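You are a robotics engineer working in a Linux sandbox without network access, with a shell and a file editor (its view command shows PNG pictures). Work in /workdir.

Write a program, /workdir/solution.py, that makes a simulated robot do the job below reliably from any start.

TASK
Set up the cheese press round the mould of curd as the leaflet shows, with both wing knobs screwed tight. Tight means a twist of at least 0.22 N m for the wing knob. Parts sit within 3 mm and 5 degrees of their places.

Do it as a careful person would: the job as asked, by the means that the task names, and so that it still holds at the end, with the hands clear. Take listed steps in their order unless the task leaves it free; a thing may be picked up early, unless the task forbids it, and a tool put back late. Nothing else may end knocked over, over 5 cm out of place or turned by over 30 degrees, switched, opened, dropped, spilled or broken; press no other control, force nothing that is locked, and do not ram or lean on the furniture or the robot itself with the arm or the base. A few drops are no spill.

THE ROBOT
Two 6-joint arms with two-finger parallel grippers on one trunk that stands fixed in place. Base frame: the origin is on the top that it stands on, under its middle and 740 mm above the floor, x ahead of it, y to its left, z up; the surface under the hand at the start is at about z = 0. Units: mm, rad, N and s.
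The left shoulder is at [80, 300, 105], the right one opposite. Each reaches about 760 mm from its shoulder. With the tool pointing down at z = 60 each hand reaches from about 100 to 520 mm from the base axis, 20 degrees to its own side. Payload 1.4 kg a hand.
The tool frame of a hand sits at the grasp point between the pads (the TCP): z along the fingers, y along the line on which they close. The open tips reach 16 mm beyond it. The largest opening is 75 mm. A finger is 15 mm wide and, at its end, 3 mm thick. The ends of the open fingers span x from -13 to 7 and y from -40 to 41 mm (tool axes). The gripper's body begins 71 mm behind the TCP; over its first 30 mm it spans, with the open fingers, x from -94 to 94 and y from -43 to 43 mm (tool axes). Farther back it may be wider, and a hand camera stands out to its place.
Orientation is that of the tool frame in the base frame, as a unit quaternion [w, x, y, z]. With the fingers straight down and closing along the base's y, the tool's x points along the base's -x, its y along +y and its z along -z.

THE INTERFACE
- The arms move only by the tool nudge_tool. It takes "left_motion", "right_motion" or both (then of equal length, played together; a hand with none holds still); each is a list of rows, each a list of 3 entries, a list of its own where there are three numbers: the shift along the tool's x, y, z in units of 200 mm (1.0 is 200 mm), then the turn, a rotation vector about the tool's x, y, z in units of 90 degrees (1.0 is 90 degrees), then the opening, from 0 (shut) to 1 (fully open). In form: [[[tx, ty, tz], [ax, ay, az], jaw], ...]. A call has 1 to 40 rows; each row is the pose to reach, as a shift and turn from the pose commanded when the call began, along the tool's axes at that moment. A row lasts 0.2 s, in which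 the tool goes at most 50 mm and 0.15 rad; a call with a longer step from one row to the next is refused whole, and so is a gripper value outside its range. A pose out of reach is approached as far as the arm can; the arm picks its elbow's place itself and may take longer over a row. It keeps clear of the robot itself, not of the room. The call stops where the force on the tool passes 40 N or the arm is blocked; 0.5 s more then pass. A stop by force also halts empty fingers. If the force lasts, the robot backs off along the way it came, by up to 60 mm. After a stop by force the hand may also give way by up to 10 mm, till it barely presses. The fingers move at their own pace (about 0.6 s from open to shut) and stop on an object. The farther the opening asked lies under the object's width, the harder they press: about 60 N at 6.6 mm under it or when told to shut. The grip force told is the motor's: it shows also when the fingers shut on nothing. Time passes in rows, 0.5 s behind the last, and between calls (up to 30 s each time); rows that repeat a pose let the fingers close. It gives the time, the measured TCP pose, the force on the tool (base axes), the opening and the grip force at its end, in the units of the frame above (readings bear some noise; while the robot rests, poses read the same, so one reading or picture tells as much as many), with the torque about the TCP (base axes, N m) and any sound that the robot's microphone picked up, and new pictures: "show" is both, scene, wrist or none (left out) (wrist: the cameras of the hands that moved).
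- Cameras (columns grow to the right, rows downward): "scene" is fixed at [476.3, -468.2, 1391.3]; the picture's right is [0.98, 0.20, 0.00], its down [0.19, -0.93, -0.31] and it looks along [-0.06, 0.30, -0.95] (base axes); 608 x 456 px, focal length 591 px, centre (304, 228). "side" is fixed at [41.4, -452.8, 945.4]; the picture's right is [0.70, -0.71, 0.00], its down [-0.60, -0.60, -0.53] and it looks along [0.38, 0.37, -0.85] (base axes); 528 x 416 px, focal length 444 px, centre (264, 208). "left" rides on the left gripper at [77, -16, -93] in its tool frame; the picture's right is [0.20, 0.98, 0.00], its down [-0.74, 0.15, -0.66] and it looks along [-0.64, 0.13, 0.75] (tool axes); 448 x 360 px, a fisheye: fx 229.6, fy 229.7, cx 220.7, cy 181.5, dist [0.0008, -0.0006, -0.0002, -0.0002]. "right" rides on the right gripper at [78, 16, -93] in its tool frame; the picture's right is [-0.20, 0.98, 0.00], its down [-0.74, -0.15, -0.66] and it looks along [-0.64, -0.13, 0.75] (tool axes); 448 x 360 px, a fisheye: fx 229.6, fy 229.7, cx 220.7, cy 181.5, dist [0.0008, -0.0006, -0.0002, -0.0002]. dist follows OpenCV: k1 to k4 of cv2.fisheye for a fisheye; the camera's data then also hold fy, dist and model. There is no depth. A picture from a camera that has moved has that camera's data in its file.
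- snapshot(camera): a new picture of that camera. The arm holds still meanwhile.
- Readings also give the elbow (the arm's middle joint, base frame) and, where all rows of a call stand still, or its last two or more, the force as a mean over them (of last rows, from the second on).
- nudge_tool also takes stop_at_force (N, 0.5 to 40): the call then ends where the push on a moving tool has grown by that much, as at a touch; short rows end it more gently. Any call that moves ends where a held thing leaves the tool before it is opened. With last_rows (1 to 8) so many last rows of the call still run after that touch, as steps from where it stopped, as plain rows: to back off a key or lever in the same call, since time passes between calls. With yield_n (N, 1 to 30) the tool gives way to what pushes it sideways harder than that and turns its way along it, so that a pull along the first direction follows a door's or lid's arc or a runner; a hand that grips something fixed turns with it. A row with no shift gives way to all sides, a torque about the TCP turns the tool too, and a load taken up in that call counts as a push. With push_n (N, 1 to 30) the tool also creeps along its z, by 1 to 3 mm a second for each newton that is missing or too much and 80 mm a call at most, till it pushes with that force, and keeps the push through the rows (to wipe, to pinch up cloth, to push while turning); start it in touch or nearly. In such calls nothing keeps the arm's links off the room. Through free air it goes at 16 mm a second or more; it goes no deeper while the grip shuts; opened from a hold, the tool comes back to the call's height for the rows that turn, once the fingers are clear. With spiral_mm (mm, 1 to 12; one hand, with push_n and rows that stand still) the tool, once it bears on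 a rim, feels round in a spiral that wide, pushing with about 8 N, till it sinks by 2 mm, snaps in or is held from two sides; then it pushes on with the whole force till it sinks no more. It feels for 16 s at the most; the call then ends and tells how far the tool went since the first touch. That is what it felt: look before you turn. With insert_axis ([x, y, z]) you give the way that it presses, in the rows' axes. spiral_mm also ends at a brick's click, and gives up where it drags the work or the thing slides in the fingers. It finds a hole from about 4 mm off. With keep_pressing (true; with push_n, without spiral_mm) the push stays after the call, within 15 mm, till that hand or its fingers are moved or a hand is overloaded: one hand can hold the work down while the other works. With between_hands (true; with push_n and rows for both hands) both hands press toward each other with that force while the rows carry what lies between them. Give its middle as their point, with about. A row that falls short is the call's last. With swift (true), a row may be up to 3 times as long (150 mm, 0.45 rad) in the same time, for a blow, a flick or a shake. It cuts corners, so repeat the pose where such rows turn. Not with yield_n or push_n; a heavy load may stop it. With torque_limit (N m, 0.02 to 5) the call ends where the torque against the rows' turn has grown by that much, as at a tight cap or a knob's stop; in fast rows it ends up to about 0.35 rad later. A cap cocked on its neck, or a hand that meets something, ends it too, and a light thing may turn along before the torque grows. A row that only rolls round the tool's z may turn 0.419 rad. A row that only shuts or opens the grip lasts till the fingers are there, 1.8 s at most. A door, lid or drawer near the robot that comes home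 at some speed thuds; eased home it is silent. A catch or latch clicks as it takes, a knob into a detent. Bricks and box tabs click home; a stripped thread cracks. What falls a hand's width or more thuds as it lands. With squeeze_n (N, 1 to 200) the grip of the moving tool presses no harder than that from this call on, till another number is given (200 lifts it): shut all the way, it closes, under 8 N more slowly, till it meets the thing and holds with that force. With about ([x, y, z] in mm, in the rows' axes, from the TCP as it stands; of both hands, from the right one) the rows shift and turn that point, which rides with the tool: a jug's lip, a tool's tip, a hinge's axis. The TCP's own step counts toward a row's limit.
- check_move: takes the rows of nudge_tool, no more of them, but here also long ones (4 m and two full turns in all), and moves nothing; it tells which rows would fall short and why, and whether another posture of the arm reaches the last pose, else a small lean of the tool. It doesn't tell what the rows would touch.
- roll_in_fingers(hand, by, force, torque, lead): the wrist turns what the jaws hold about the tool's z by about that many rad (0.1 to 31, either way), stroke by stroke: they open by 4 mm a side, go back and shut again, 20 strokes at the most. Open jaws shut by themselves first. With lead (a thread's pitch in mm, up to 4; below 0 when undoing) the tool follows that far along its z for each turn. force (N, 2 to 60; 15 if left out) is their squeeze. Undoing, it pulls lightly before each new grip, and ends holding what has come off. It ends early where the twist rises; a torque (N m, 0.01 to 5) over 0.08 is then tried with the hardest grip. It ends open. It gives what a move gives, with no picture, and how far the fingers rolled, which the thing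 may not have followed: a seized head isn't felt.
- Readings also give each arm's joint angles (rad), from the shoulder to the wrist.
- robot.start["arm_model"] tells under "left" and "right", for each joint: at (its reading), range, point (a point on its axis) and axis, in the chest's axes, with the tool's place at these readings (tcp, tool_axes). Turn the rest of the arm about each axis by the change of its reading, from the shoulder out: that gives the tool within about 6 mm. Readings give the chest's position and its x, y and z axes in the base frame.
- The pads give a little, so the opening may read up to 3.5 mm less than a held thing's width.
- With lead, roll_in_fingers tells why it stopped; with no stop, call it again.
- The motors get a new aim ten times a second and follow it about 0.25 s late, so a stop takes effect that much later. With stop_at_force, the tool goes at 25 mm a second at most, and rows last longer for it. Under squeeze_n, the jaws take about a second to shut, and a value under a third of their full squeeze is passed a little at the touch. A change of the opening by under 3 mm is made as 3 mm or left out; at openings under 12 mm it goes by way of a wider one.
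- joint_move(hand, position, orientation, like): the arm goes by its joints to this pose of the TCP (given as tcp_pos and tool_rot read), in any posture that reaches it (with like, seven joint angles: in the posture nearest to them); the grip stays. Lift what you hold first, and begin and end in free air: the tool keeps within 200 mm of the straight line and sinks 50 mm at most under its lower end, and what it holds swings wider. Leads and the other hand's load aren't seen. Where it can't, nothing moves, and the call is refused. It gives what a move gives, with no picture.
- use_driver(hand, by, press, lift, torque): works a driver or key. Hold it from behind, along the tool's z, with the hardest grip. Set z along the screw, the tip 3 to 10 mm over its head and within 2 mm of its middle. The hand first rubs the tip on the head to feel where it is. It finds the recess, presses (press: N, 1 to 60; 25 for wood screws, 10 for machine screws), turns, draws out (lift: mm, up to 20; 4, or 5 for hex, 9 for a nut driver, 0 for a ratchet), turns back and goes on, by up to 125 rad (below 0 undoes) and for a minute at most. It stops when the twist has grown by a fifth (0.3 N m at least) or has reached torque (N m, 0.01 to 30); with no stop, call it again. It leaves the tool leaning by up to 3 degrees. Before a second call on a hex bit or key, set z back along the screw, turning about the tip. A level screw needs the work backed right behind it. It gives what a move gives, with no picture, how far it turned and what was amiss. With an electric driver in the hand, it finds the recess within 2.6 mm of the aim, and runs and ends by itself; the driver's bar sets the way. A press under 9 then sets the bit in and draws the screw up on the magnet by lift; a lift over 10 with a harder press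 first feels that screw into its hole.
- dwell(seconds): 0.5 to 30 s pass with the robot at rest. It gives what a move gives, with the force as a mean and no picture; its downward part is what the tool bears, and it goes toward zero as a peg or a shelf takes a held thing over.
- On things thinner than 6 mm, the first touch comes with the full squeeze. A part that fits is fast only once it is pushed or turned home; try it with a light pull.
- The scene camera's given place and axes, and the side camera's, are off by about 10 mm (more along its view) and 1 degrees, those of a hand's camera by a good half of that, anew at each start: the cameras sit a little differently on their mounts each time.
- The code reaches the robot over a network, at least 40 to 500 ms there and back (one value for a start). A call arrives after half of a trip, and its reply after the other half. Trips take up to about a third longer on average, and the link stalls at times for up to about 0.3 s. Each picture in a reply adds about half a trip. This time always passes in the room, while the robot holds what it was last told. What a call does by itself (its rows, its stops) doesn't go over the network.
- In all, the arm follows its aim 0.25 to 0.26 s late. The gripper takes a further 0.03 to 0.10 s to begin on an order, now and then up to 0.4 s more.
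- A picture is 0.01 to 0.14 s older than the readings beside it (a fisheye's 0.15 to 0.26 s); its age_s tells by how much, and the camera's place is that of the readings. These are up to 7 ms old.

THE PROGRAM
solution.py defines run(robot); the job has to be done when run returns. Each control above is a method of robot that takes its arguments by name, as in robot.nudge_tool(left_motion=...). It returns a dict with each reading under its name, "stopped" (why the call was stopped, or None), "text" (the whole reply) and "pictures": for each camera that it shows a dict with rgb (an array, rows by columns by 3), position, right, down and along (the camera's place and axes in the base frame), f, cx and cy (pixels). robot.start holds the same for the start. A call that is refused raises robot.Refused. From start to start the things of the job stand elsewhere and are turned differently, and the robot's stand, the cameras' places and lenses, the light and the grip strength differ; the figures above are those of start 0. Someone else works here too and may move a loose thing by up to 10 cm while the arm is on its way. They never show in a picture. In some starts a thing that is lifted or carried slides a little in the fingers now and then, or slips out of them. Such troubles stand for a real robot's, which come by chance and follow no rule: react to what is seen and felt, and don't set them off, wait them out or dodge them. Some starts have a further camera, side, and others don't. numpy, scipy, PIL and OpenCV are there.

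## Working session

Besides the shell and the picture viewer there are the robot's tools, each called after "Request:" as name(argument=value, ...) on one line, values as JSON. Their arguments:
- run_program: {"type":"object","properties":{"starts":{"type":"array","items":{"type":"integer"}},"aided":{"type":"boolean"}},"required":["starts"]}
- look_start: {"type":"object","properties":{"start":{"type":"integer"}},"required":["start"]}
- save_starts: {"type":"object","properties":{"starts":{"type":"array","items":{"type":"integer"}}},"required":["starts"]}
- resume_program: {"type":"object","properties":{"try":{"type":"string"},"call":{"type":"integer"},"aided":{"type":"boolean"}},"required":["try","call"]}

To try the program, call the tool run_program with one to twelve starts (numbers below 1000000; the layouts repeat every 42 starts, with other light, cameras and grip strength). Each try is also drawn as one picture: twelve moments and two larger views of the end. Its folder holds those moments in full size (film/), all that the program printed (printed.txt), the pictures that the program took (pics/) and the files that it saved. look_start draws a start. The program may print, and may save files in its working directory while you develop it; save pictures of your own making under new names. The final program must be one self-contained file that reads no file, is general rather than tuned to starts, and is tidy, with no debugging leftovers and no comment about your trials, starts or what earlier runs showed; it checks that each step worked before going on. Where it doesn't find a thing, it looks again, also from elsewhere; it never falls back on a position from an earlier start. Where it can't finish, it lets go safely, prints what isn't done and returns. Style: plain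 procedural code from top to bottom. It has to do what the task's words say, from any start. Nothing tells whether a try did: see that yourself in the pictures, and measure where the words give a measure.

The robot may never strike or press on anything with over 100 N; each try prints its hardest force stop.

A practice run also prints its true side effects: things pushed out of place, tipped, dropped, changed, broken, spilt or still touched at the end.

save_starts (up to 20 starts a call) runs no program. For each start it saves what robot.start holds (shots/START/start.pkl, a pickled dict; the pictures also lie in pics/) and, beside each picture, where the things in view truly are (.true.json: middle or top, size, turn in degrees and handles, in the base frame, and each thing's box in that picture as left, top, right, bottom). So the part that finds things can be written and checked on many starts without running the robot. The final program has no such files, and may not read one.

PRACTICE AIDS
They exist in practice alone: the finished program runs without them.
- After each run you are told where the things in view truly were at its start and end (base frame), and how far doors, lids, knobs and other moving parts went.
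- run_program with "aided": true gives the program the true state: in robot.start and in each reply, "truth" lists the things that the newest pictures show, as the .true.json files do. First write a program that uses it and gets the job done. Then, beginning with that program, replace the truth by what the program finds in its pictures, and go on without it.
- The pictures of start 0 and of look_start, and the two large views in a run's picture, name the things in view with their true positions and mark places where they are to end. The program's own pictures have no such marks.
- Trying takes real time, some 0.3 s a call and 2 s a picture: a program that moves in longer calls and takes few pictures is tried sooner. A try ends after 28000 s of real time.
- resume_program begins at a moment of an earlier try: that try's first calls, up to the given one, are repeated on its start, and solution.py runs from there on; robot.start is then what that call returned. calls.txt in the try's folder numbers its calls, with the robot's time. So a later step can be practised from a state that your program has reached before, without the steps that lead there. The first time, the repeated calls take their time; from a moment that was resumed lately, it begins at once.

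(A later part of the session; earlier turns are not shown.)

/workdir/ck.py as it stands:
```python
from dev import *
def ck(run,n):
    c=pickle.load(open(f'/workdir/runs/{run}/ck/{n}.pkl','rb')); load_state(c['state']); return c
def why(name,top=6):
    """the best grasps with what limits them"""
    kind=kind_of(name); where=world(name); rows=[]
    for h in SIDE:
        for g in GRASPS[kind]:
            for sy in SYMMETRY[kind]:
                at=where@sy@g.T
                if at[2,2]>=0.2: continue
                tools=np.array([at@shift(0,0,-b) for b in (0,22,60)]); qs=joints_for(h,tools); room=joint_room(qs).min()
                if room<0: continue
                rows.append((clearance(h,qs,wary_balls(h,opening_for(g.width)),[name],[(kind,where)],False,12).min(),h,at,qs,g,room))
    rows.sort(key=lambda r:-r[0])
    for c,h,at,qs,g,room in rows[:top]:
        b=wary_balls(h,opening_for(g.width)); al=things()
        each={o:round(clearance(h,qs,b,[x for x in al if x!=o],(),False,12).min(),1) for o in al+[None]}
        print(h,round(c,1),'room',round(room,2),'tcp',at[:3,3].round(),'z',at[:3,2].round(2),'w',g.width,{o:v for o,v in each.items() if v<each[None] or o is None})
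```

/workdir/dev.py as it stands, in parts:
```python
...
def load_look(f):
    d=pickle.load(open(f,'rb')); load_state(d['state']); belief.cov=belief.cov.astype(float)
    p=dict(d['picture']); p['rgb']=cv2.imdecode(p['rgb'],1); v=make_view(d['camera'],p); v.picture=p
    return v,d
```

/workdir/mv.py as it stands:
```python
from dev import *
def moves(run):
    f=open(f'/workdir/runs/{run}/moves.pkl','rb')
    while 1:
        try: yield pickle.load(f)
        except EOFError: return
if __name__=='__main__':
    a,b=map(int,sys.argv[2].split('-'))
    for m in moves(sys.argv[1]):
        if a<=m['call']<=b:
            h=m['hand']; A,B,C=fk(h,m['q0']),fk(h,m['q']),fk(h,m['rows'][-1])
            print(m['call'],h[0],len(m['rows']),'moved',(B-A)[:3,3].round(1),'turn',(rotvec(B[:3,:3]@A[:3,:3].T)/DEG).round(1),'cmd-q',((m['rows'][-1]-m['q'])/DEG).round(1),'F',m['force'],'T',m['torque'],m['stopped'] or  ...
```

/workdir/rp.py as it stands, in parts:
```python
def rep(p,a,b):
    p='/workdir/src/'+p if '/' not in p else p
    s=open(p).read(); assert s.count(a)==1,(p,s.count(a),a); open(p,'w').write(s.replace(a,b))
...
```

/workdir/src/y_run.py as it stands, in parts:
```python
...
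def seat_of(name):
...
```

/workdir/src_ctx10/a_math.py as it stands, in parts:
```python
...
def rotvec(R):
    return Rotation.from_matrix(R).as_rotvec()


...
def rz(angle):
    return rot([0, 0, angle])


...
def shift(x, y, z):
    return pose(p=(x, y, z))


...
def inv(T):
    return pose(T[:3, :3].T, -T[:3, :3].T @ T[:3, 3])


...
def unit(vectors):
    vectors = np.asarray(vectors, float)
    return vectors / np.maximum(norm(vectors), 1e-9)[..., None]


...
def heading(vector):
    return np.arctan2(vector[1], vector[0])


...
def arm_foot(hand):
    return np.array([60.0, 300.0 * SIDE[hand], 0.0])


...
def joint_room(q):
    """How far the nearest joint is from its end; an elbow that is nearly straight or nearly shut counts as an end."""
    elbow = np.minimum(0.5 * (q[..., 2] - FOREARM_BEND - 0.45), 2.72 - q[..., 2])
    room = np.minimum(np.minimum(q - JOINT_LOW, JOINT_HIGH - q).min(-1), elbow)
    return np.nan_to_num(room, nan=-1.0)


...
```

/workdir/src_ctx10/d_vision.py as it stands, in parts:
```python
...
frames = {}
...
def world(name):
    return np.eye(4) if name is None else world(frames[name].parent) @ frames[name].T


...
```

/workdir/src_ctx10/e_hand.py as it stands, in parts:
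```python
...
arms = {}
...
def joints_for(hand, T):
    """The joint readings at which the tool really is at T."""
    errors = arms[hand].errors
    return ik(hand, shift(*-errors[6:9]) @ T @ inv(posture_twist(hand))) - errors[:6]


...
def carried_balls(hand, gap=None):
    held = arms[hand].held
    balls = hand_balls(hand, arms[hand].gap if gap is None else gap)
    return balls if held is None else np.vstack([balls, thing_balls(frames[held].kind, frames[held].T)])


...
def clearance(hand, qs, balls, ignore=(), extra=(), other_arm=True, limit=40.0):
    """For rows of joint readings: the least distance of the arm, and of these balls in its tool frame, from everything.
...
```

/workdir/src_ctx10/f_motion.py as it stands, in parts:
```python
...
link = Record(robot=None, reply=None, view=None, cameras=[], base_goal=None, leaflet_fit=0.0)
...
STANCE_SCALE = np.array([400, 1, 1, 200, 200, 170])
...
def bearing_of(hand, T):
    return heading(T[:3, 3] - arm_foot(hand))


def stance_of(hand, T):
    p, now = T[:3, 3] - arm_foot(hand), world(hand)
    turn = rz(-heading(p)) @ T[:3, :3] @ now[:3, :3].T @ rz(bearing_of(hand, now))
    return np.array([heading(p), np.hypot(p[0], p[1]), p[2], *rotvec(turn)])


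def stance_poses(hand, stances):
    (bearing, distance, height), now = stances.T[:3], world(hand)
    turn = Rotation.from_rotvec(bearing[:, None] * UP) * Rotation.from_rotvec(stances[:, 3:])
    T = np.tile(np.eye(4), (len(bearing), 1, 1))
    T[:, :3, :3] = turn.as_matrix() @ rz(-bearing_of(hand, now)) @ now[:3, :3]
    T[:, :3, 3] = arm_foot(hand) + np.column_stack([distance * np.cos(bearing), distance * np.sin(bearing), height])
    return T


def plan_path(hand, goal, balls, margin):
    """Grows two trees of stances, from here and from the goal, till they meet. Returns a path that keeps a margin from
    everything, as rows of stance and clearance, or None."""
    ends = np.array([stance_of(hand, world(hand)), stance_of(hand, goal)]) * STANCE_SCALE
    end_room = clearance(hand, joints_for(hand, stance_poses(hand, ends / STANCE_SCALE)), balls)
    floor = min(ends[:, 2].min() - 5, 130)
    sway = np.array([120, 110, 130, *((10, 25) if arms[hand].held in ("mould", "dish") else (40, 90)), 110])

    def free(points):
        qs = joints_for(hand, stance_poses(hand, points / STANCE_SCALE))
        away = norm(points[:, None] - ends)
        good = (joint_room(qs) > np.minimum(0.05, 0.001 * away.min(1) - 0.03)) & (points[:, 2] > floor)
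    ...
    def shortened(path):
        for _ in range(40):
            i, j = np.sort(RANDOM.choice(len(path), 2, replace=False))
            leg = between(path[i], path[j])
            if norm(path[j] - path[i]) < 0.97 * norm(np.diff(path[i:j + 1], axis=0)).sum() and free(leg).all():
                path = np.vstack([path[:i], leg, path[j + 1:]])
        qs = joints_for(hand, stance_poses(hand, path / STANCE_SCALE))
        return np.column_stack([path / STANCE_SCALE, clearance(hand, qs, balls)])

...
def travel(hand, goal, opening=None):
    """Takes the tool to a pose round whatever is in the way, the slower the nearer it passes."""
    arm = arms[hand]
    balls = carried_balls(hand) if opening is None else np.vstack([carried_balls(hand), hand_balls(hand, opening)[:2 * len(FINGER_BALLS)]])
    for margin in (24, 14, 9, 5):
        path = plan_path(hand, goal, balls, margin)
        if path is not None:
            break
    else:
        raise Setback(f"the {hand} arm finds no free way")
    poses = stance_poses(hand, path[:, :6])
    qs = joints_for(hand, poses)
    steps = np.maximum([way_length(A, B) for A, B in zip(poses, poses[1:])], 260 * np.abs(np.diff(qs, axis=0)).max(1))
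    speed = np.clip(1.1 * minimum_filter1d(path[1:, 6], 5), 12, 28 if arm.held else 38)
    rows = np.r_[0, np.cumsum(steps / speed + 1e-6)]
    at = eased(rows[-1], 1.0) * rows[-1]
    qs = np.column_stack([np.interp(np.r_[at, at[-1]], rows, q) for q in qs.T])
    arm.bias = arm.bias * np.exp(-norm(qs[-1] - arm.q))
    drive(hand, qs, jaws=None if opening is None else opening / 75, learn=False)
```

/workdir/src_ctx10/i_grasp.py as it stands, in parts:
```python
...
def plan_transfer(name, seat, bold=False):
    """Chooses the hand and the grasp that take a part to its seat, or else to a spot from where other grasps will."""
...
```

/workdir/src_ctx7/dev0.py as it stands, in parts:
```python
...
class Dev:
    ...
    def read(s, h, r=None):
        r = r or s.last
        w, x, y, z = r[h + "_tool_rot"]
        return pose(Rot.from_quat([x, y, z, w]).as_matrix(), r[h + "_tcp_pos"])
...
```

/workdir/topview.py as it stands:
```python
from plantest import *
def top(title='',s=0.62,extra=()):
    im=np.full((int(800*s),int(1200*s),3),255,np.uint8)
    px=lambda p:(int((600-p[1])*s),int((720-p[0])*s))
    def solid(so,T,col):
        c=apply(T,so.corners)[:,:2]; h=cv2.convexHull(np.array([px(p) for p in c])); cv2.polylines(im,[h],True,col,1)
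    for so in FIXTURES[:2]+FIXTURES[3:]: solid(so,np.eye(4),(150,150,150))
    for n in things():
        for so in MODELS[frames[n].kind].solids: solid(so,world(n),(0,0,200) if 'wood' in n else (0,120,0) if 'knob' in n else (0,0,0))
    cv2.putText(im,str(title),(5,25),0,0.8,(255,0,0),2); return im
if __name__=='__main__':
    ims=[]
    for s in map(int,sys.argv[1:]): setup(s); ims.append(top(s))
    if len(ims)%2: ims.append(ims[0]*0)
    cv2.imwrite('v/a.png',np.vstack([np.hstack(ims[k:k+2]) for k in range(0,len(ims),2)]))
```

View /workdir/v/a.png

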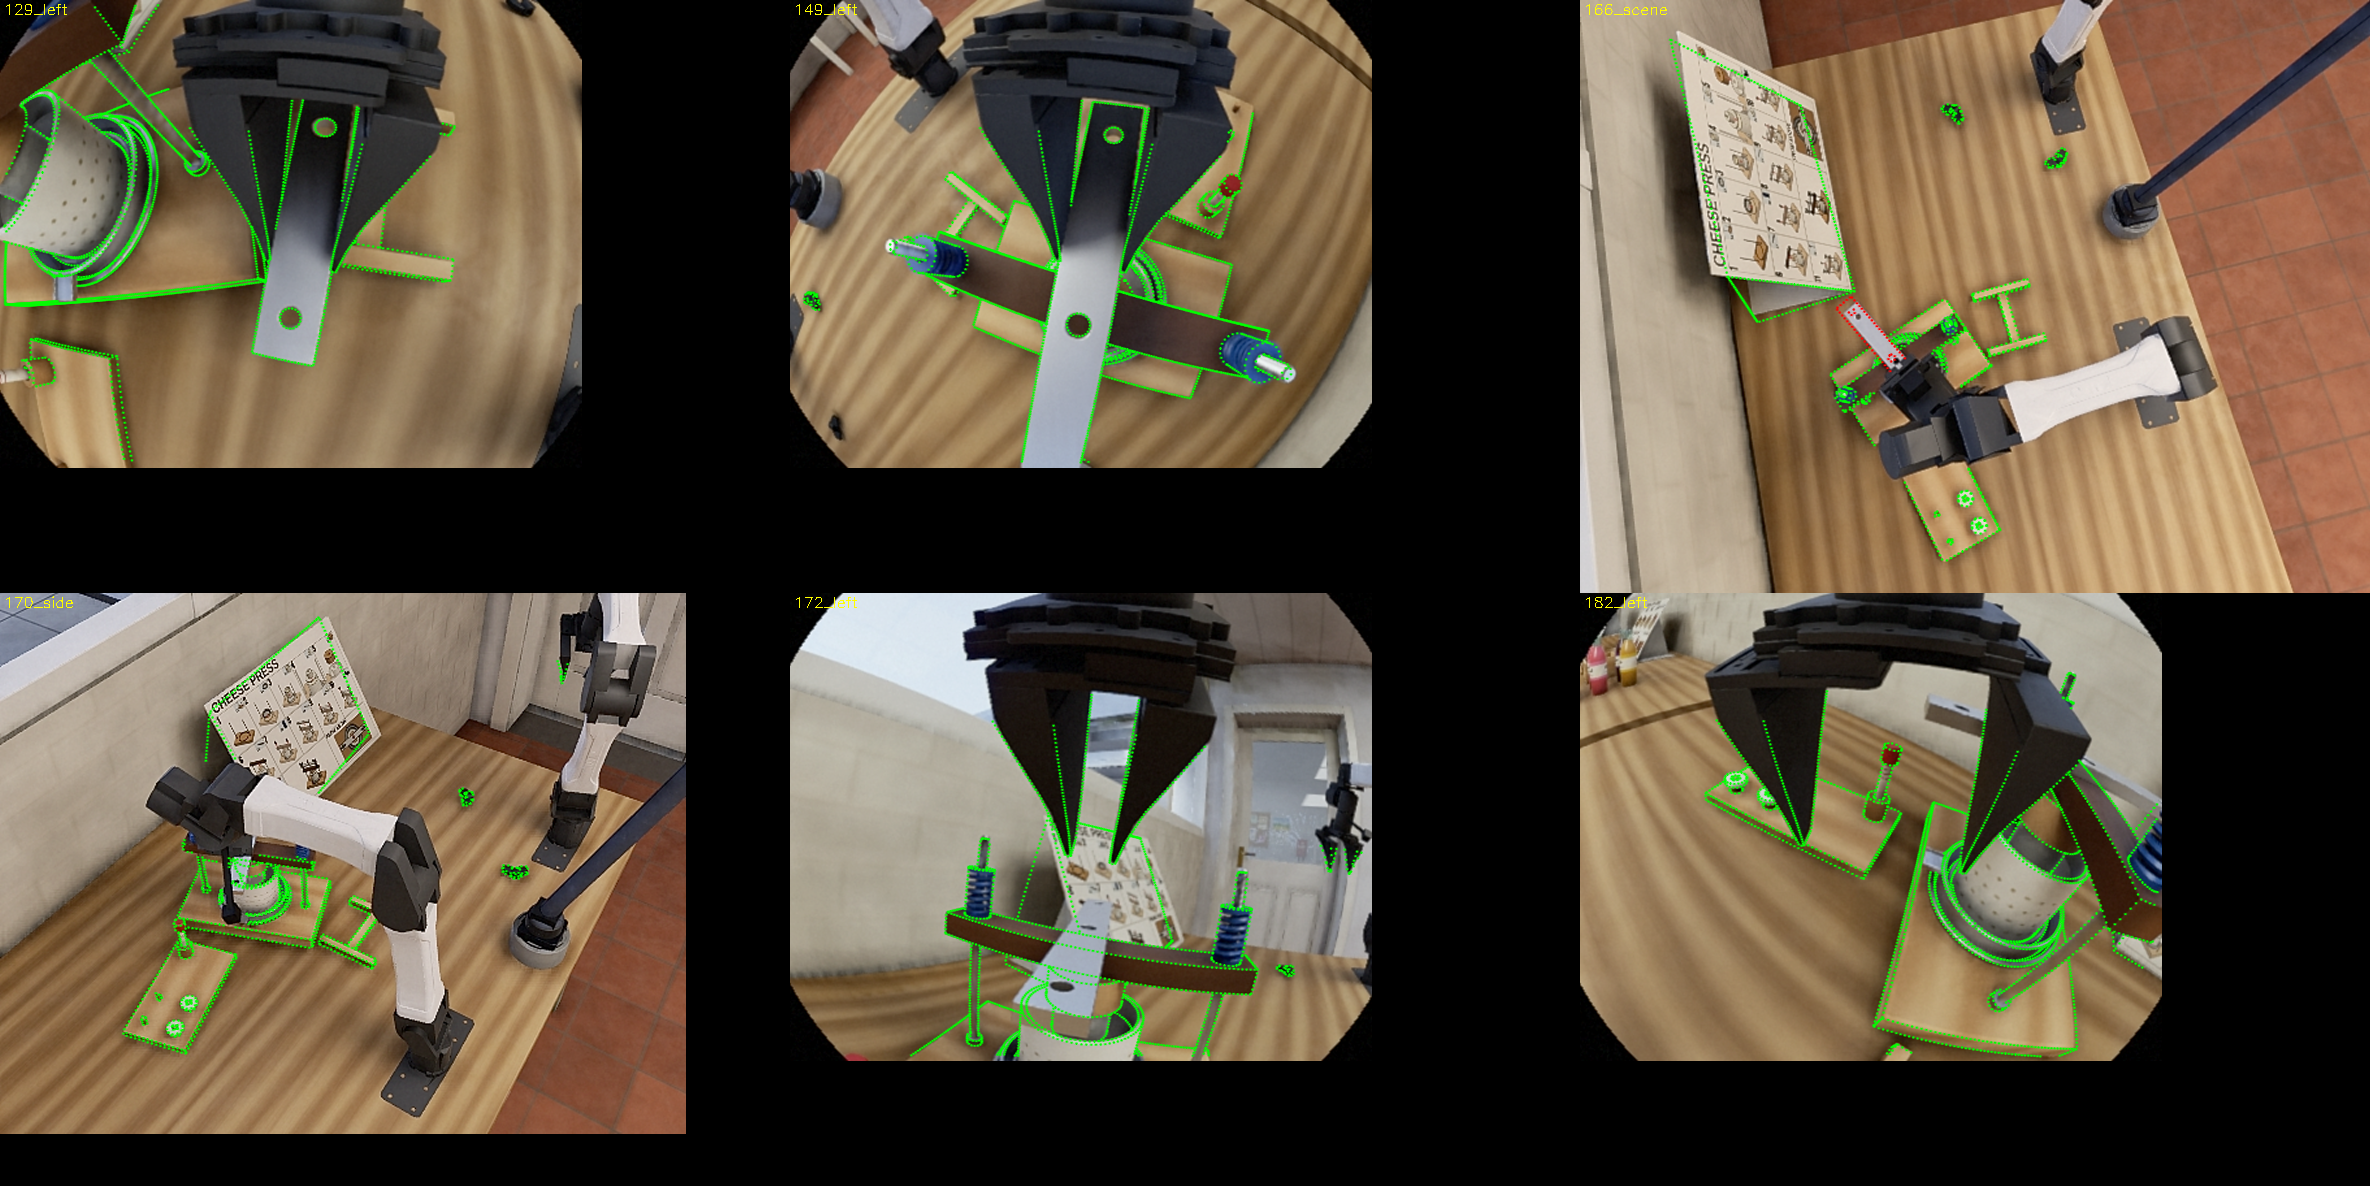

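```bash
cd /workdir && cat > t40.py <<'E'
from ck import *
c=ck('049_start28',376); link.reply={}
name='metal_bar'; seat=seat_of(name); plan=plan_transfer(name,seat); print(plan.hand,plan.cost,plan.spot[:3,3])
v,d=load_look(glob.glob('runs/049_start28/dbg/129_*')[0])
hand='left'; goal=shift(0,0,30)@plan.spot@inv(frames[name].T)
balls=carried_balls(hand)
qs=np.array([arms[hand].q,joints_for(hand,goal)]); print(qs, joint_room(qs), clearance(hand,qs,balls))
print(stance_of(hand,world(hand)),stance_of(hand,goal))
for m in (24,14,9,5,5,5,5,3,3):
    t=time.time(); p=plan_path(hand,goal,balls,m); print(m,None if p is None else len(p),round(time.time()-t,1))
E
./py t40.py
```

```text
left 18.658220275236925 [448.16 179.13 158.22]
[[ 0.72  0.43  1.73  1.34  1.95 -0.82]
 [ 0.15  0.35  1.27  1.27  1.08  1.98]] [0.19 0.08] [ 6.36 20.8 ]
[ -0.39 273.7   62.39   0.    -0.     0.  ] [ -0.41 440.02 206.95   0.04  -0.05  -2.88]
24 None 0.9
14 None 0.8
9 None 0.8
5 None 0.8
5 None 0.9
5 None 0.8
5 None 0.8
3 None 0.8
3 None 0.8
```

```bash
cd /workdir && cat rp.py && cp -r src src_ctx11 && ./py - <<'E'
from rp import *
rep('f_motion','def plan_path(hand, goal, balls, margin):','def plan_path(hand, goal, balls, margin, rounds):')
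rep('f_motion','''    for _ in range(40):
        tips =''','''    for _ in range(rounds):
        tips =''')
rep('f_motion','''    for margin in (24, 14, 9, 5):
        path = plan_path(hand, goal, balls, margin)''','''    for margin, rounds in ((24, 40), (14, 40), (9, 120), (5, 250)):
        path = plan_path(hand, goal, balls, margin, rounds)''')
E
sed -i 's/for m in (24.*/for m,r in ((14,120),(9,120),(9,120),(5,250),(5,250),(5,250)):/; s/plan_path(hand,goal,balls,m)/plan_path(hand,goal,balls,m,r)/' t40.py; ./py t40.py
```

```text
def rep(p,a,b):
    p='/workdir/src/'+p if '/' not in p else p
    s=open(p).read(); assert s.count(a)==1,(p,s.count(a),a); open(p,'w').write(s.replace(a,b))
def cut(p,a,b,new):
    p='/workdir/src/'+p if '/' not in p else p
    s=open(p).read(); i=s.index(a); j=s.index(b,i) if b else len(s); open(p,'w').write(s[:i]+new+s[j:])
left 18.658220275236925 [448.16 179.13 158.22]
[[ 0.72  0.43  1.73  1.34  1.95 -0.82]
 [ 0.15  0.35  1.27  1.27  1.08  1.98]] [0.19 0.08] [ 6.36 20.8 ]
[ -0.39 273.7   62.39   0.    -0.     0.  ] [ -0.41 440.02 206.95   0.04  -0.05  -2.88]Traceback (most recent call last):
  File "<stdin>", line 2, in <module>
  File "/workdir/rp.py", line 3, in rep
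    s=open(p).read(); assert s.count(a)==1,(p,s.count(a),a); open(p,'w').write(s.replace(a,b))
      ~~~~^^^
FileNotFoundError: [Errno 2] No such file or directory: '/workdir/src/f_motion'
Traceback (most recent call last):
  File "/workdir/t40.py", line 10, in <module>
    t=time.time(); p=plan_path(hand,goal,balls,m,r); print(m,None if p is None else len(p),round(time.time()-t,1))
                     ~~~~~~~~~^^^^^^^^^^^^^^^^^^^^^
TypeError: plan_path() takes 4 positional arguments but 5 were given
```

```bash
cd /workdir && sed -i "s|p='/workdir/src/'+p if '/' not in p else p|p='/workdir/src/'+p.removesuffix('.py')+'.py' if '/' not in p else p|" rp.py && ./py - <<'E'
from rp import *
rep('f_motion','def plan_path(hand, goal, balls, margin):','def plan_path(hand, goal, balls, margin, rounds):')
rep('f_motion','''    for _ in range(40):
        tips =''','''    for _ in range(rounds):
        tips =''')
rep('f_motion','''    for margin in (24, 14, 9, 5):
        path = plan_path(hand, goal, balls, margin)''','''    for margin, rounds in ((24, 40), (14, 40), (9, 120), (5, 250)):
        path = plan_path(hand, goal, balls, margin, rounds)''')
E
./py t40.py
```

```text
left 18.658220275236925 [448.16 179.13 158.22]
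[[ 0.72  0.43  1.73  1.34  1.95 -0.82]
 [ 0.15  0.35  1.27  1.27  1.08  1.98]] [0.19 0.08] [ 6.36 20.8 ]
[ -0.39 273.7   62.39   0.    -0.     0.  ] [ -0.41 440.02 206.95   0.04  -0.05  -2.88]
14 None 3.5
9 None 3.5
9 None 3.6
5 None 14.3
5 None 14.6
5 None 16.0
```

```bash
cd /workdir && cat > t41.py <<'E'
exec(open('t40.py').read().split('for m,r')[0])
a,b=stance_of(hand,world(hand)),stance_of(hand,goal)
for dist in (200,260,320,380):
  for h in (120,160,200,250,300):
    st=np.array([[a[0],dist,h,*(t*b[3:])] for t in np.linspace(0,1,13)])
    qs=joints_for(hand,stance_poses(hand,st)); room=joint_room(qs); c=np.where(room>0,clearance(hand,np.nan_to_num(qs),balls),-99)
    print(dist,h,room.round(2).min(),c.round())
E
./py t41.py
```

```text
left 18.658220275236925 [448.16 179.13 158.22]
[[ 0.72  0.43  1.73  1.34  1.95 -0.82]
 [ 0.15  0.35  1.27  1.27  1.08  1.98]] [0.19 0.08] [ 6.36 20.8 ]
[ -0.39 273.7   62.39   0.    -0.     0.  ] [ -0.41 440.02 206.95   0.04  -0.05  -2.88]
200 120 -1.04 [ 40.  40.  40.  40.  40.  24. -99. -99. -99. -99. -99.  11.  33.]
200 160 -1.04 [-99. -99. -99.  40.  40.  40. -99. -99. -99. -99. -99.  34.  40.]
200 200 -1.04 [-99. -99. -99. -99. -99.  40. -99. -99. -99. -99. -99.  40.  40.]
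200 250 -1.04 [-99. -99. -99. -99. -99. -99. -99. -99. -99. -99. -99. -99. -99.]
200 300 -1.04 [-99. -99. -99. -99. -99. -99. -99. -99. -99. -99. -99. -99. -99.]
260 120 -1.06 [-99.  29.  40.  40.  40.  40. -99. -99. -99. -99. -99.  30.  39.]
260 160 -1.06 [-99. -99.  40.  40.  40.  40. -99. -99. -99. -99. -99.  26.  39.]
260 200 -1.06 [-99. -99. -99.  40.  40.  40. -99. -99. -99. -99. -99.  26.  39.]
260 250 -1.06 [-99. -99. -99. -99. -99.  40. -99. -99. -99. -99. -99.  40. -99.]
260 300 -1.06 [-99. -99. -99. -99. -99. -99. -99. -99. -99. -99. -99. -99. -99.]
320 120 -1.06 [-99. -11.  -4.  -0.   5. -99. -99. -99. -99. -99. -99. -99.   9.]
320 160 -1.06 [-99. -99.  -2.  -1.  -1. -99. -99. -99. -99. -99. -99. -99.  -6.]
320 200 -1.06 [-99. -99. -99.  11.  10. -99. -99. -99. -99. -99. -99. -99.   2.]
320 250 -1.06 [-99. -99. -99. -99. -99. -99. -99. -99. -99. -99. -99. -99.  14.]
320 300 -1.06 [-99. -99. -99. -99. -99. -99. -99. -99. -99. -99. -99. -99. -99.]
380 120 -1.07 [-99. -99. -13. -15. -14. -99. -99. -99. -99. -99. -99. -99. -12.]
380 160 -1.07 [-99. -99. -99. -11. -11. -99. -99. -99. -99. -99. -99. -99. -11.]
380 200 -1.07 [-99. -99. -99.  -7.  -5. -99. -99. -99. -99. -99. -99. -99.  -7.]
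380 250 -1.07 [-99. -99. -99. -99.  11. -99. -99. -99. -99. -99. -99. -99.  11.]
380 300 -1.07 [-99. -99. -99. -99. -99. -99. -99. -99. -99. -99. -99. -99. -99.]
```

```bash
cd /workdir && ./py - <<'E'
from rp import *
rep('f_motion','''def stance_of(hand, T):
    p, now = T[:3, 3] - arm_foot(hand), world(hand)
    turn = rz(-heading(p)) @ T[:3, :3] @ now[:3, :3].T @ rz(bearing_of(hand, now))
    return np.array([heading(p), np.hypot(p[0], p[1]), p[2], *rotvec(turn)])
''','''def stance_of(hand, T):
    p, now = T[:3, 3] - arm_foot(hand), world(hand)
    turn = rz(-heading(p)) @ T[:3, :3] @ now[:3, :3].T @ rz(bearing_of(hand, now))
    return np.array([heading(p), np.hypot(p[0], p[1]), p[2], *rotvec(turn)])


def path_ends(hand, goal):
    """The stances here and at the goal, with the turn between them taken the way round that the last joint can go."""
    short = np.array([stance_of(hand, world(hand)), stance_of(hand, goal)])
    long = short.copy()
    long[1, 3:] -= 2 * np.pi * unit(short[1, 3:])
    rolls = [joints_for(hand, stance_poses(hand, np.linspace(*ends, 30)))[:, 5] for ends in (short, long)]
    return long if np.abs(np.diff(rolls[0])).sum() > np.abs(np.diff(rolls[1])).sum() + 1 else short
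''')
rep('f_motion','np.array([stance_of(hand, world(hand)), stance_of(hand, goal)]) * STANCE_SCALE','path_ends(hand, goal) * STANCE_SCALE')
E
./py t40.py
```

```text
left 18.658220275236925 [448.16 179.13 158.22]
[[ 0.72  0.43  1.73  1.34  1.95 -0.82]
 [ 0.15  0.35  1.27  1.27  1.08  1.98]] [0.19 0.08] [ 6.36 20.8 ]
[ -0.39 273.7   62.39   0.    -0.     0.  ] [ -0.41 440.02 206.95   0.04  -0.05  -2.88]
14 105 0.6
9 104 0.6
9 73 0.7
5 74 0.5
5 76 0.3
5 85 0.4
```

```bash
cd /workdir && W=170 ./lg 049_start5 '= fit wooden_bar' | sed '/= fit spring 1/q' | grep -v 'search' | head -90; echo; W=170 ./lg 049_start34 '= fit wooden_bar' | grep -v 'search' | head -45
```

```text
[281 ===== fit wooden_bar checkpoint 281 cpu 48 wall 589 MB 319
[281 plan wooden_bar left cost 9.08 tilt 30 [57.06 4.79 17.53] None
[284 look 80 left 6 {'wooden_bar': 0.61}
[286 look 81 left 5 {'wooden_bar': 0.6}
[289 closed wooden_bar 36 [-0.6 0.19 1.02]
[291 look 82 left 4 {'wooden_bar': 0.69}
[291 place wooden_bar cost 2.81 drop 40
[293 look 83 left 8 {'wooden_bar': 0.74}
[295 look 84 left 8 {'base': 0.57, 'wooden_bar': 0.73}
[298 lined up 1.2 [[-0.4, -0.7, 9.1], [-0.3, -0.7, 8.1]]
[298 belief - truth [ 1. 2. -1.]
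[302 sunk [[1.1, -1.4, 3.7], [1.3, -1.4, 0.8]] [0.5, -1, 3.1]
[303 sunk [[-1.2, 0.8, 0.3], [0.1, 0.8, 0.7]] [1.2, -1, 3.7]
[304 sunk [[0.3, -1.3, 2.5], [0.5, -1.3, 0.6]] [0.5, 1, 2.3]
[305 sunk [[-0.5, 2.2, -3.9], [-0.8, 2.2, -2.2]] [1.4, 0.6, 1.2]
[306 sunk [[-1.9, 1.7, -8.2], [-1.9, 1.7, -7]] [-0.4, 1.1, -0.6]
[307 down 11 lean 1.8 [1.1, 0.6, 2.6]
[308 look 85 left 8 {'wooden_bar': 0.68}
[311 down 10 lean 1.6 [-2.3, 1.8, 6]
[312 look 86 left 7 {'wooden_bar': 0.65}
[315 down 9.4 lean 1.6 [-3.1, 1.6, 5.1]
[316 look 87 left 7 {'wooden_bar': 0.73}
[319 down 9.1 lean 1.3 [-1.9, 0.4, 5.2]
[320 look 88 left 8 {'wooden_bar': 0.65}
[323 down 8.8 lean 1.2 [0.3, -1.8, 3.4]
[324 look 89 left 6 {'wooden_bar': 0.62}
[327 seated [-4.86 0.49 40.22] [1.3, -1.7, 0.1]
[331 look 90 left 9 {'wooden_bar': 0.77}
[331 placed wooden_bar seen [0.77] [ 2.71 9.75 140.95] high -0.5 lean 0.7
[331 misfit 0 -0.5 0.7 0
[331 misfit 0 -0.5 0.7 0
[331 truth base [394, 92, 112] [0, 224] -87 0
[331 truth wooden_bar [383, 91, 150] [141, 160] -94 0
[331 mine [399.35 87.99 139.42] 85.2 base [409.17 85.54 -2.06] 91.5
[331 ===== fit spring 1 checkpoint 331 cpu 54 wall 754 MB 319

[235 ===== fit wooden_bar checkpoint 235 cpu 40 wall 506 MB 320
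[235 plan wooden_bar left cost 6.21 tilt 40 [-20.36 0. 17.76] [[ 0. 0. 1. ]
 119.4 139.01]]
[237 look 66 left 6 {'wooden_bar': 0.73}
[239 look 67 left 6 {'wooden_bar': 0.72}
[242 closed wooden_bar 31.4 [-0.99 0.28 0.07]
[244 look 68 left 4 {'wooden_bar': 0.65}
[246 look 69 left 4 {'wooden_bar': 0.75}
[252 plan wooden_bar right cost 2.15 tilt 90 [47.86 15.16 9.1 ] None
[255 look 70 right 9 {'wooden_bar': 0.88}
[257 look 71 right 8 {'wooden_bar': 0.84}
[260 closed wooden_bar 18.5 [-0.58 -0.79 0.36]
[262 look 72 right 10 {'wooden_bar': 0.74}
[262 place wooden_bar cost 0.96 drop 0
[264 look 73 right 10 {'wooden_bar': 0.77}
[266 look 74 right 10 {'base': 0.71, 'wooden_bar': 0.77}
[269 lined up 3.5 [[-0.5, 0.4, 8.7], [-0.5, 0.3, 7.4]]
[269 belief - truth [ 1. -4. -2.]
[270 look 75 right 10 {'base': 0.71, 'wooden_bar': 0.74}
[273 lined up 1.4 [[-0.7, 0.2, 6.5], [-0.5, -0.6, 6.3]]
[273 belief - truth [ 3. -7. -1.]
[277 sunk [[0.4, 0, -0.1], [0.5, -0.2, -3.2]] [1.1, 0.1, 0.3]
[278 sunk [[0.1, 0.9, -0.3], [0.2, 0.7, -1.1]] [1, 0.9, 1.3]
[279 sunk [[-0.4, 2.2, 0.2], [-0.2, 1.6, 0.4]] [2.9, 2.9, -0.1]
[280 sunk [[-1.3, 2.4, 1.6], [-0.8, 0.8, -3.3]] [3.1, 1.9, -0.1]
[281 sunk [[0.6, 0.6, 0.2], [0.4, 1.5, -0.9]] [2.8, 2, 0.6]
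[284 look 76 right 10 {'base': 0.71, 'wooden_bar': 0.78}
[286 lined up 2.5 [[0.3, 0.3, 6.2], [0.2, 0.5, 5.9]]
[286 belief - truth [ 4. -5. -3.]
[287 look 77 right 10 {'base': 0.72, 'wooden_bar': 0.78}
[290 lined up 1.8 [[-0.3, 1.2, 7.3], [-0.2, 0.8, 6.8]]
[290 belief - truth [ 5. -6. 1.]
[294 sunk [[-0.1, -0.6, 0.3], [-0.2, -0.1, -2]] [0.5, 1, 0.6]
[295 sunk [[-0.5, 2.3, 0.1], [-0.3, 1.5, -1.3]] [3, 2.3, 1.7]
[296 sunk [[-0.9, 0.7, 0.4], [-0.9, 0.7, -0.1]] [3.8, 1.9, 0.9]
[297 sunk [[-0.2, 2.7, 0.7], [0, 2.1, -2]] [3.1, 2.6, 0.3]
[298 sunk [[-1.1, 2.2, 0.3], [-0.6, 0.4, -0.5]] [3.9, 3.3, 1.4]
[301 look 78 right 10 {'base': 0.73, 'wooden_bar': 0.81}
[304 lined up 1.9 [[0.5, 0.4, 6.2], [0.4, 0.8, 6.7]]
[304 belief - truth [ 4. -5. -2.]
[308 sunk [[0.7, -0.3, -1], [0.7, -0.1, -3]] [0.4, -0.2, 0.3]
[309 sunk [[1, 0.7, -1.4], [1.1, 0.3, -3.3]] [1.1, 1.1, 1.1]
[310 sunk [[-0.6, 0.3, -0.7], [-0.6, -0, -0.8]] [2.7, 3, 0.3]
[311 sunk [[-1, 3, -0.5], [-0.4, 0.8, -2.4]] [2.7, 1.9, 0.6]
[312 sunk [[0.5, 0.8, -0.8], [0.9, -0.5, -1.1]] [3.5, 2, 0.8]
```

```bash
cd /workdir && W=190 ./lg 049_start0 '= fit dish' | sed '/= fit mould/q' | grep -v 'search' | head -70; cat runs/049_start0/printed.txt | head; grep -a -B6 "fell short\|didn't close" runs/049_start5/log.txt | cut -c1-260 | head -40
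```

```text
[49 ===== fit dish checkpoint 49 cpu 25 wall 185 MB 320
[53 look 25 left 8 {'dish': 0.83}
[53 spout [ 0.78 0.17 85.65 0.8 ]
[53 plan dish left cost 6.46 tilt 0 [-58. 3.19 28.5 ] [[ 0. 0. 1.]
 275. 0.]]
[55 look 26 left 9 {'dish': 0.78}
[57 look 27 left 9 {'dish': 0.75}
[60 closed dish 2.5 [-0.18 -0.06 0.6 ]
[62 look 28 left 10 {'dish': 0.75}
[64 look 29 left 4 {'dish': 0.8}
[69 plan dish right cost 2.35 tilt 48 [-35.1 46.92 23.13] None
[72 look 30 right 9 {'dish': 0.63}
[74 look 31 right 9 {'dish': 0.65}
[77 closed dish 2.5 [-2.67 0.61 0.72]
[78 SETBACK stopped in row 6 (right hand): the held thing left the tool; the commanded pose is now the measured one 
[79 look 32 scene 10 {'base': 0.68, 'dish': 0.19}
[80 look 33 side 9 {'base': 0.74}
[84 look 34 scene 9 {}
[85 look 36 side 9 {}
[86 look 38 left 1 {}
[87 look 40 right 8 {}
[89 look 42 scene 9 {}
[90 look 44 side 10 {'dish': 0.68}
[93 look 46 left 8 {'dish': 0.84}
[93 spout [ 0.77 0. -175.78 0.95]
[93 plan dish left cost 2.89 tilt 48 [-21.76 54.41 23.13] None
[95 look 47 left 9 {'dish': 0.76}
[97 look 48 left 9 {'dish': 0.75}
[102 SETBACK stopped in row 2 (left hand): the force on the tool passed its limit at 40 N (the readings are from after the stop); the commanded pose is now the measured one 
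[103 look 49 scene 9 {'base': 0.68}
[104 look 50 side 9 {'base': 0.73}
[108 look 51 scene 10 {'dish': 0.6}
[109 look 53 side 9 {}
[110 look 55 left 9 {'dish': 0.73}
[113 look 59 scene 10 {'dish': 0.61}
[114 look 61 side 10 {'dish': 0.67}
[117 look 63 left 7 {'dish': 0.83}
[117 spout [ 0.75 0. -0.39 0.95]
[117 plan dish right cost 3.5 tilt 42 [-46.21 35.97 24.14] None
[121 look 64 right 9 {'dish': 0.64}
[123 look 65 right 9 {'dish': 0.62, 'washer 1': 0.29}
[130 closed dish 1.7 [-3.44 0.39 0.62]
[132 look 66 right 6 {'dish': 0.62}
[132 place dish cost 1.87 drop 0
[134 look 67 right 2 {'dish': 0.64}
[136 look 68 right 2 {'base': 0.5, 'dish': 0.13}
[139 lined up 5.5 [[0.8, 0, 7.5]]
[139 belief - truth [-3. 4. 6.]
[140 look 69 right 2 {'base': 0.51, 'dish': 0.12}
[143 lined up 1.8 [[0.3, -0.6, 6.2]]
[143 belief - truth [-1. -0. 0.]
[147 sunk [[1.2, 1.1, -3]] [1, 0.8, 0.7]
[148 sunk [[0.7, 0, -2.9]] [3.9, 2.5, 1.4]
[149 sunk [[0.9, 1.2, -2.6]] [4.3, 2.7, 1.6]
[150 sunk [[0.8, 1.3, -2.6]] [5.4, 2.2, 1.8]
[151 sunk [[1.2, 0.6, -2.7]] [4.3, 1.6, 2.3]
[154 look 70 right 2 {'base': 0.5, 'dish': 0.66}
[157 lined up 1.5 [[-0.4, 1.2, 7.1]]
[157 belief - truth [1. 1. 3.]
[161 sunk [[0.4, 1.7, -3.8]] [2.5, 1.9, 0]
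[162 sunk [[-0.3, -0.3, -6.8]] [3.6, 3.4, 1.4]
[163 look 71 right 3 {'base': 0.46, 'dish': 0.58}
[163 spout [0.32 0.21 9.67 0.12]
[163 true up [[-1, 1.2, -1.9], [-1.2, 0.7, -1.6]]
[167 look 72 right 3 {'base': 0.48, 'dish': 0.65}
[167 spout [ 0.31 0.22 10.09 0.35]
[167 true up [[-0.7, 0.5, 3.5], [-0.7, 0.5, 3.4]]
[171 look 73 right 3 {'base': 0.45, 'dish': 0.6}
[171 spout [0.37 0.13 1.56 0.11]
[171 true up [[-0.9, 0.3, -1.9], [-1.1, -0.1, -1.6]]
fit dish: stopped in row 6 (right hand): the held thing left the tool; the commanded pose is now the measured one
fit dish: stopped in row 2 (left hand): the force on the tool passed its limit at 40 N (the readings are from after the stop); the commanded pose is now the measured one
fit spring 1: stopped in row 1 (left hand): the held thing left the tool; the commanded pose is now the measured one
The press is set up.
left_elbow: [46.2, 203.9, 358.1]
left hand out of reach, approached as far as the arm can: row 26 (row 26: the arm would meet the robot's body; short by 16.0 mm and 0.017 rad)
right_tcp_pos: [154.0, -512.4, 247.9]
right_tool_rot: [0.167, 0.536, 0.824, -0.078]
right_contact_force: [-1.2, -0.2, 0.6]
right_torque: [0.04, -0.01, 
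[840 1450s] SETBACK the left arm fell short 
--
left_elbow: [47.9, 240.0, 366.0]
left hand out of reach, approached as far as the arm can: row 25 (row 25: the arm would meet the robot's body; short by 11.0 mm and 0.017 rad)
right_tcp_pos: [154.1, -512.4, 247.9]
right_tool_rot: [0.167, 0.536, 0.824, -0.078]
right_contact_force: [-0.9, 0.5, -0.3]
right_torque: [0.02, 0.01, -0
[850 1466s] SETBACK the left arm fell short 
--
[867 1492s] LAG [-0.86 -3.96  8.02 -2.01  0.14 -3.27] clock: 1492.5 left_tcp_pos: [12.4, -164.3, 42.9] left_tool_rot: [0.258, 0.282, 0.92, -0.085] left_contact_force: [-0.4, -2.8, 0.9] left_torque: [0.01, 0.0, 0.04] left_finger_gap: 66.1 left_grip_force: 0.0 l
[868 1494s] LAG [-0.8  -3.94  8.25 -1.91  0.35 -3.12] clock: 1493.5 left_tcp_pos: [12.5, -165.6, 43.8] left_tool_rot: [0.258, 0.282, 0.92, -0.087] left_contact_force: [-0.5, -1.5, 0.1] left_torque: [-0.01, -0.03, 0.0] left_finger_gap: 66.1 left_grip_force: 0.0
[869 1495s] LAG [-0.83 -3.9   7.93 -1.84  0.47 -3.07] clock: 1494.6 left_tcp_pos: [12.9, -164.4, 42.6] left_tool_rot: [0.259, 0.283, 0.92, -0.085] left_contact_force: [-1.1, -1.5, 0.1] left_torque: [0.0, 0.01, 0.0] left_finger_gap: 66.1 left_grip_force: 0.1 le
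[870 1496s] LAG [-0.82 -4.    8.07 -2.01  0.45 -3.09] clock: 1496.0 left_tcp_pos: [13.0, -164.3, 42.5] left_tool_rot: [0.259, 0.283, 0.92, -0.084] left_contact_force: [0.5, -1.7, 0.6] left_mean force: [-0.43, -0.74, 0.54] left_torque: [0.02, 0.01, 0.04] left_f
[870 1496s] closed knob 2 0.0 [-13.78 -36.15  -7.51]
[871 1497s] LAG [-0.81 -3.97  8.   -1.97  0.45 -3.08] clock: 1497.3 left_tcp_pos: [13.1, -164.2, 42.4] left_tool_rot: [0.259, 0.283, 0.92, -0.084] left_contact_force: [-0.5, -0.1, 0.5] left_mean force: [-0.35, -0.36, 0.44] left_torque: [0.0, 0.02, -0.01] left_
[872 1499s] SETBACK the fingers didn't close on the knob 2 
--
[889 1529s] LAG [-0.73 -4.16  8.32 -2.2  -0.07 -3.24] clock: 1529.3 left_tcp_pos: [10.4, -163.5, 44.6] left_tool_rot: [0.257, 0.289, 0.918, -0.084] left_contact_force: [-1.8, -2.3, 0.0] left_torque: [0.01, 0.01, -0.01] left_finger_gap: 66.1 left_grip_force: 0.
[890 1530s] LAG [-0.72 -4.25  9.19 -2.22  1.07 -3.34] clock: 1530.3 left_tcp_pos: [10.1, -167.4, 48.2] left_tool_rot: [0.259, 0.286, 0.918, -0.09] left_contact_force: [-1.3, -1.4, 0.7] left_torque: [-0.01, 0.04, 0.02] left_finger_gap: 66.1 left_grip_force: 0.1
[891 1531s] LAG [-0.71 -4.04  8.48 -1.89  0.6  -3.03] clock: 1531.3 left_tcp_pos: [10.5, -165.5, 46.4] left_tool_rot: [0.259, 0.289, 0.918, -0.088] left_contact_force: [-1.3, -1.6, 0.2] left_torque: [-0.02, 0.0, 0.01] left_finger_gap: 66.1 left_grip_force: 0.1
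[892 1533s] LAG [-0.68 -4.12  8.18 -2.06  0.67 -2.92] clock: 1532.6 left_tcp_pos: [11.1, -163.2, 44.0] left_tool_rot: [0.258, 0.291, 0.918, -0.083] left_contact_force: [0.0, 0.2, -0.3] left_mean force: [-0.3, -0.24, 0.01] left_torque: [0.0, 0.02, 0.0] left_fin
[892 1533s] closed knob 2 0.0 [-13.95 -35.9   -6.31]
[893 1534s] LAG [-0.66 -4.17  8.25 -2.11  0.66 -3.03] clock: 1534.4 left_tcp_pos: [11.2, -163.4, 44.0] left_tool_rot: [0.258, 0.29, 0.918, -0.083] left_contact_force: [-0.4, -0.1, 0.6] left_mean force: [-0.22, 0.23, -0.08] left_torque: [0.01, 0.03, 0.0] left_f
[894 1536s] SETBACK the fingers didn't close on the knob 2 
```

```bash
cd /workdir && ./py mv.py 049_start0 97-102 2>&1 | cut -c1-220 | tail -8; W=150 ./lg 049_start5 '= fit knob 2' | grep -av 'search\|LAG\|look\|grip \|turned\|step\|^left\|^right\|SHORT' | head -40; grep -ac . runs/049_start5/log.txt; ./py topview.py 5,2,3,7,9 | tail -1
```

```text
98 l 3 moved [ 9.5  2.1 -8.8] turn [-0.9 -0.9 -0.1] cmd-q [ 0.2 -0.6  0.5 -0.3  1.5 -0.7] F [-0.5, -0.5, 0.6] T [-0.01, 0.04, 0.04] 
99 l 4 moved [ 7.   6.1 -9.9] turn [ 0.4  0.4 -0. ] cmd-q [ 0.5 -0.5  0.6 -0.2  0.2 -0.7] F [0.3, 0.1, 1.0] T [-0.01, -0.02, 0.04] 
100 l 2 moved [-0.2 -0.7 -0. ] turn [ 0.  -0.2 -0.6] cmd-q [ 1.2 -1.5 -0.4  2.1  1.3 -0.1] F [0.7, -0.7, 0.0] T [-0.03, 0.01, -0.01] 
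101 l 2 moved [-0.7  0.5  1.7] turn [-0.1  0.   0.4] cmd-q [ 1.  -1.5 -1.5  1.6  0.9  0.7] F [0.9, 0.2, -1.2] T [-0.02, 0.02, 0.02] 
102 l 2 moved [2.  0.5 3.8] turn [ 0.2 -0.9  0.5] cmd-q [ 0.9 -1.3 -0.9  0.8  0.1 -0.1] F [0.2, -0.1, -0.3] T [-0.04, -0.08, 0.0] stopped in row 2 (left hand): the force on the tool passed its limit at 40 N (the readings
[813 ===== fit knob 2 checkpoint 813 cpu 93 wall 2161 MB 319
[813 shove knob 2 left 5.3 inf [-1. 0. 0.] [[ -0.17 -0.3 -0.94]
 75.98 -144.28 19.19]]
[828 plan knob 2 left cost 7.84 tilt 120 [-0. -9.4 9.39] [[ 0.71 -0.71 0. ]
 211.8 -116.8 9.17]]
[830 SETBACK the knob 2 has moved 
[839 plan knob 2 left cost 8.48 tilt 120 [-0. -9.4 9.39] [[ 0.71 -0.71 0. ]
 211.8 -116.8 9.17]]
[840 SETBACK the left arm fell short 
[849 plan knob 2 left cost 8.9 tilt 120 [-0. -9.4 9.39] [[ 0.71 -0.71 0. ]
 211.8 -116.8 9.17]]
[850 SETBACK the left arm fell short 
[859 plan knob 2 left cost 9.02 tilt 120 [-0. -9.4 9.39] [[ 0.71 -0.71 0. ]
 211.8 -116.8 9.17]]
[870 closed knob 2 0 [-13.78 -36.15 -7.51]
[872 SETBACK the fingers didn't close on the knob 2 
[881 plan knob 2 left cost 8.94 tilt 120 [-0. -9.4 9.39] [[ 0.71 -0.71 0. ]
 211.8 -116.8 9.17]]
[892 closed knob 2 0 [-13.95 -35.9 -6.31]
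[894 SETBACK the fingers didn't close on the knob 2 
[903 plan knob 2 right cost 2.7 tilt 90 [ -0. -11.95 15.11] None
[910 closed knob 2 47.6 [ 0.45 -2.26 0.98]
[912 place knob 2 cost 0.6 drop 0
[921 lined up 2.3 [[-0.4, 0.6, 8.5]]
[921 belief - truth [ 0. -0. -0.]
[925 sunk [[0.3, 0.7, 1.8]] [-0.1, 0.1, 2.2]
[926 sunk [[-0.5, 0.4, -0.8]] [0.5, 0.1, 0.6]
[930 rose 1.9 [1.1, -0.4, -7]
[934 placed knob 2 [-95.54 0.25 221.36]
[934 ===== turn knob 2 checkpoint 934 cpu 120 wall 2395 MB 319
[1128 total 1930
[1130 truth base [395, 91, 112] [0, 224] -84 0
[1130 truth knob [385, 186, 225] [213, 237] -79 0
[1130 truth knob [404, -3, 225] [213, 237] -19 0
[1130 mine [418.82 -7.52 212.04] -109.4 base [409.21 87.07 -2.12] 95.7
[1130 ===== tighten knob 2 checkpoint 1130 cpu 137 wall 3093 MB 319
[1311 total 397
[1313 truth base [395, 91, 112] [0, 224] -84 0
[1313 truth knob [385, 186, 225] [213, 237] -79 0
[1313 truth knob [404, -3, 224] [212, 236] -128 0
1091Traceback (most recent call last):
  File "/workdir/topview.py", line 13, in <module>
    for s in map(int,sys.argv[1:]): setup(s); ims.append(top(s))
             ~~~^^^^^^^^^^^^^^^^^^
ValueError: invalid literal for int() with base 10: '5,2,3,7,9'
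```

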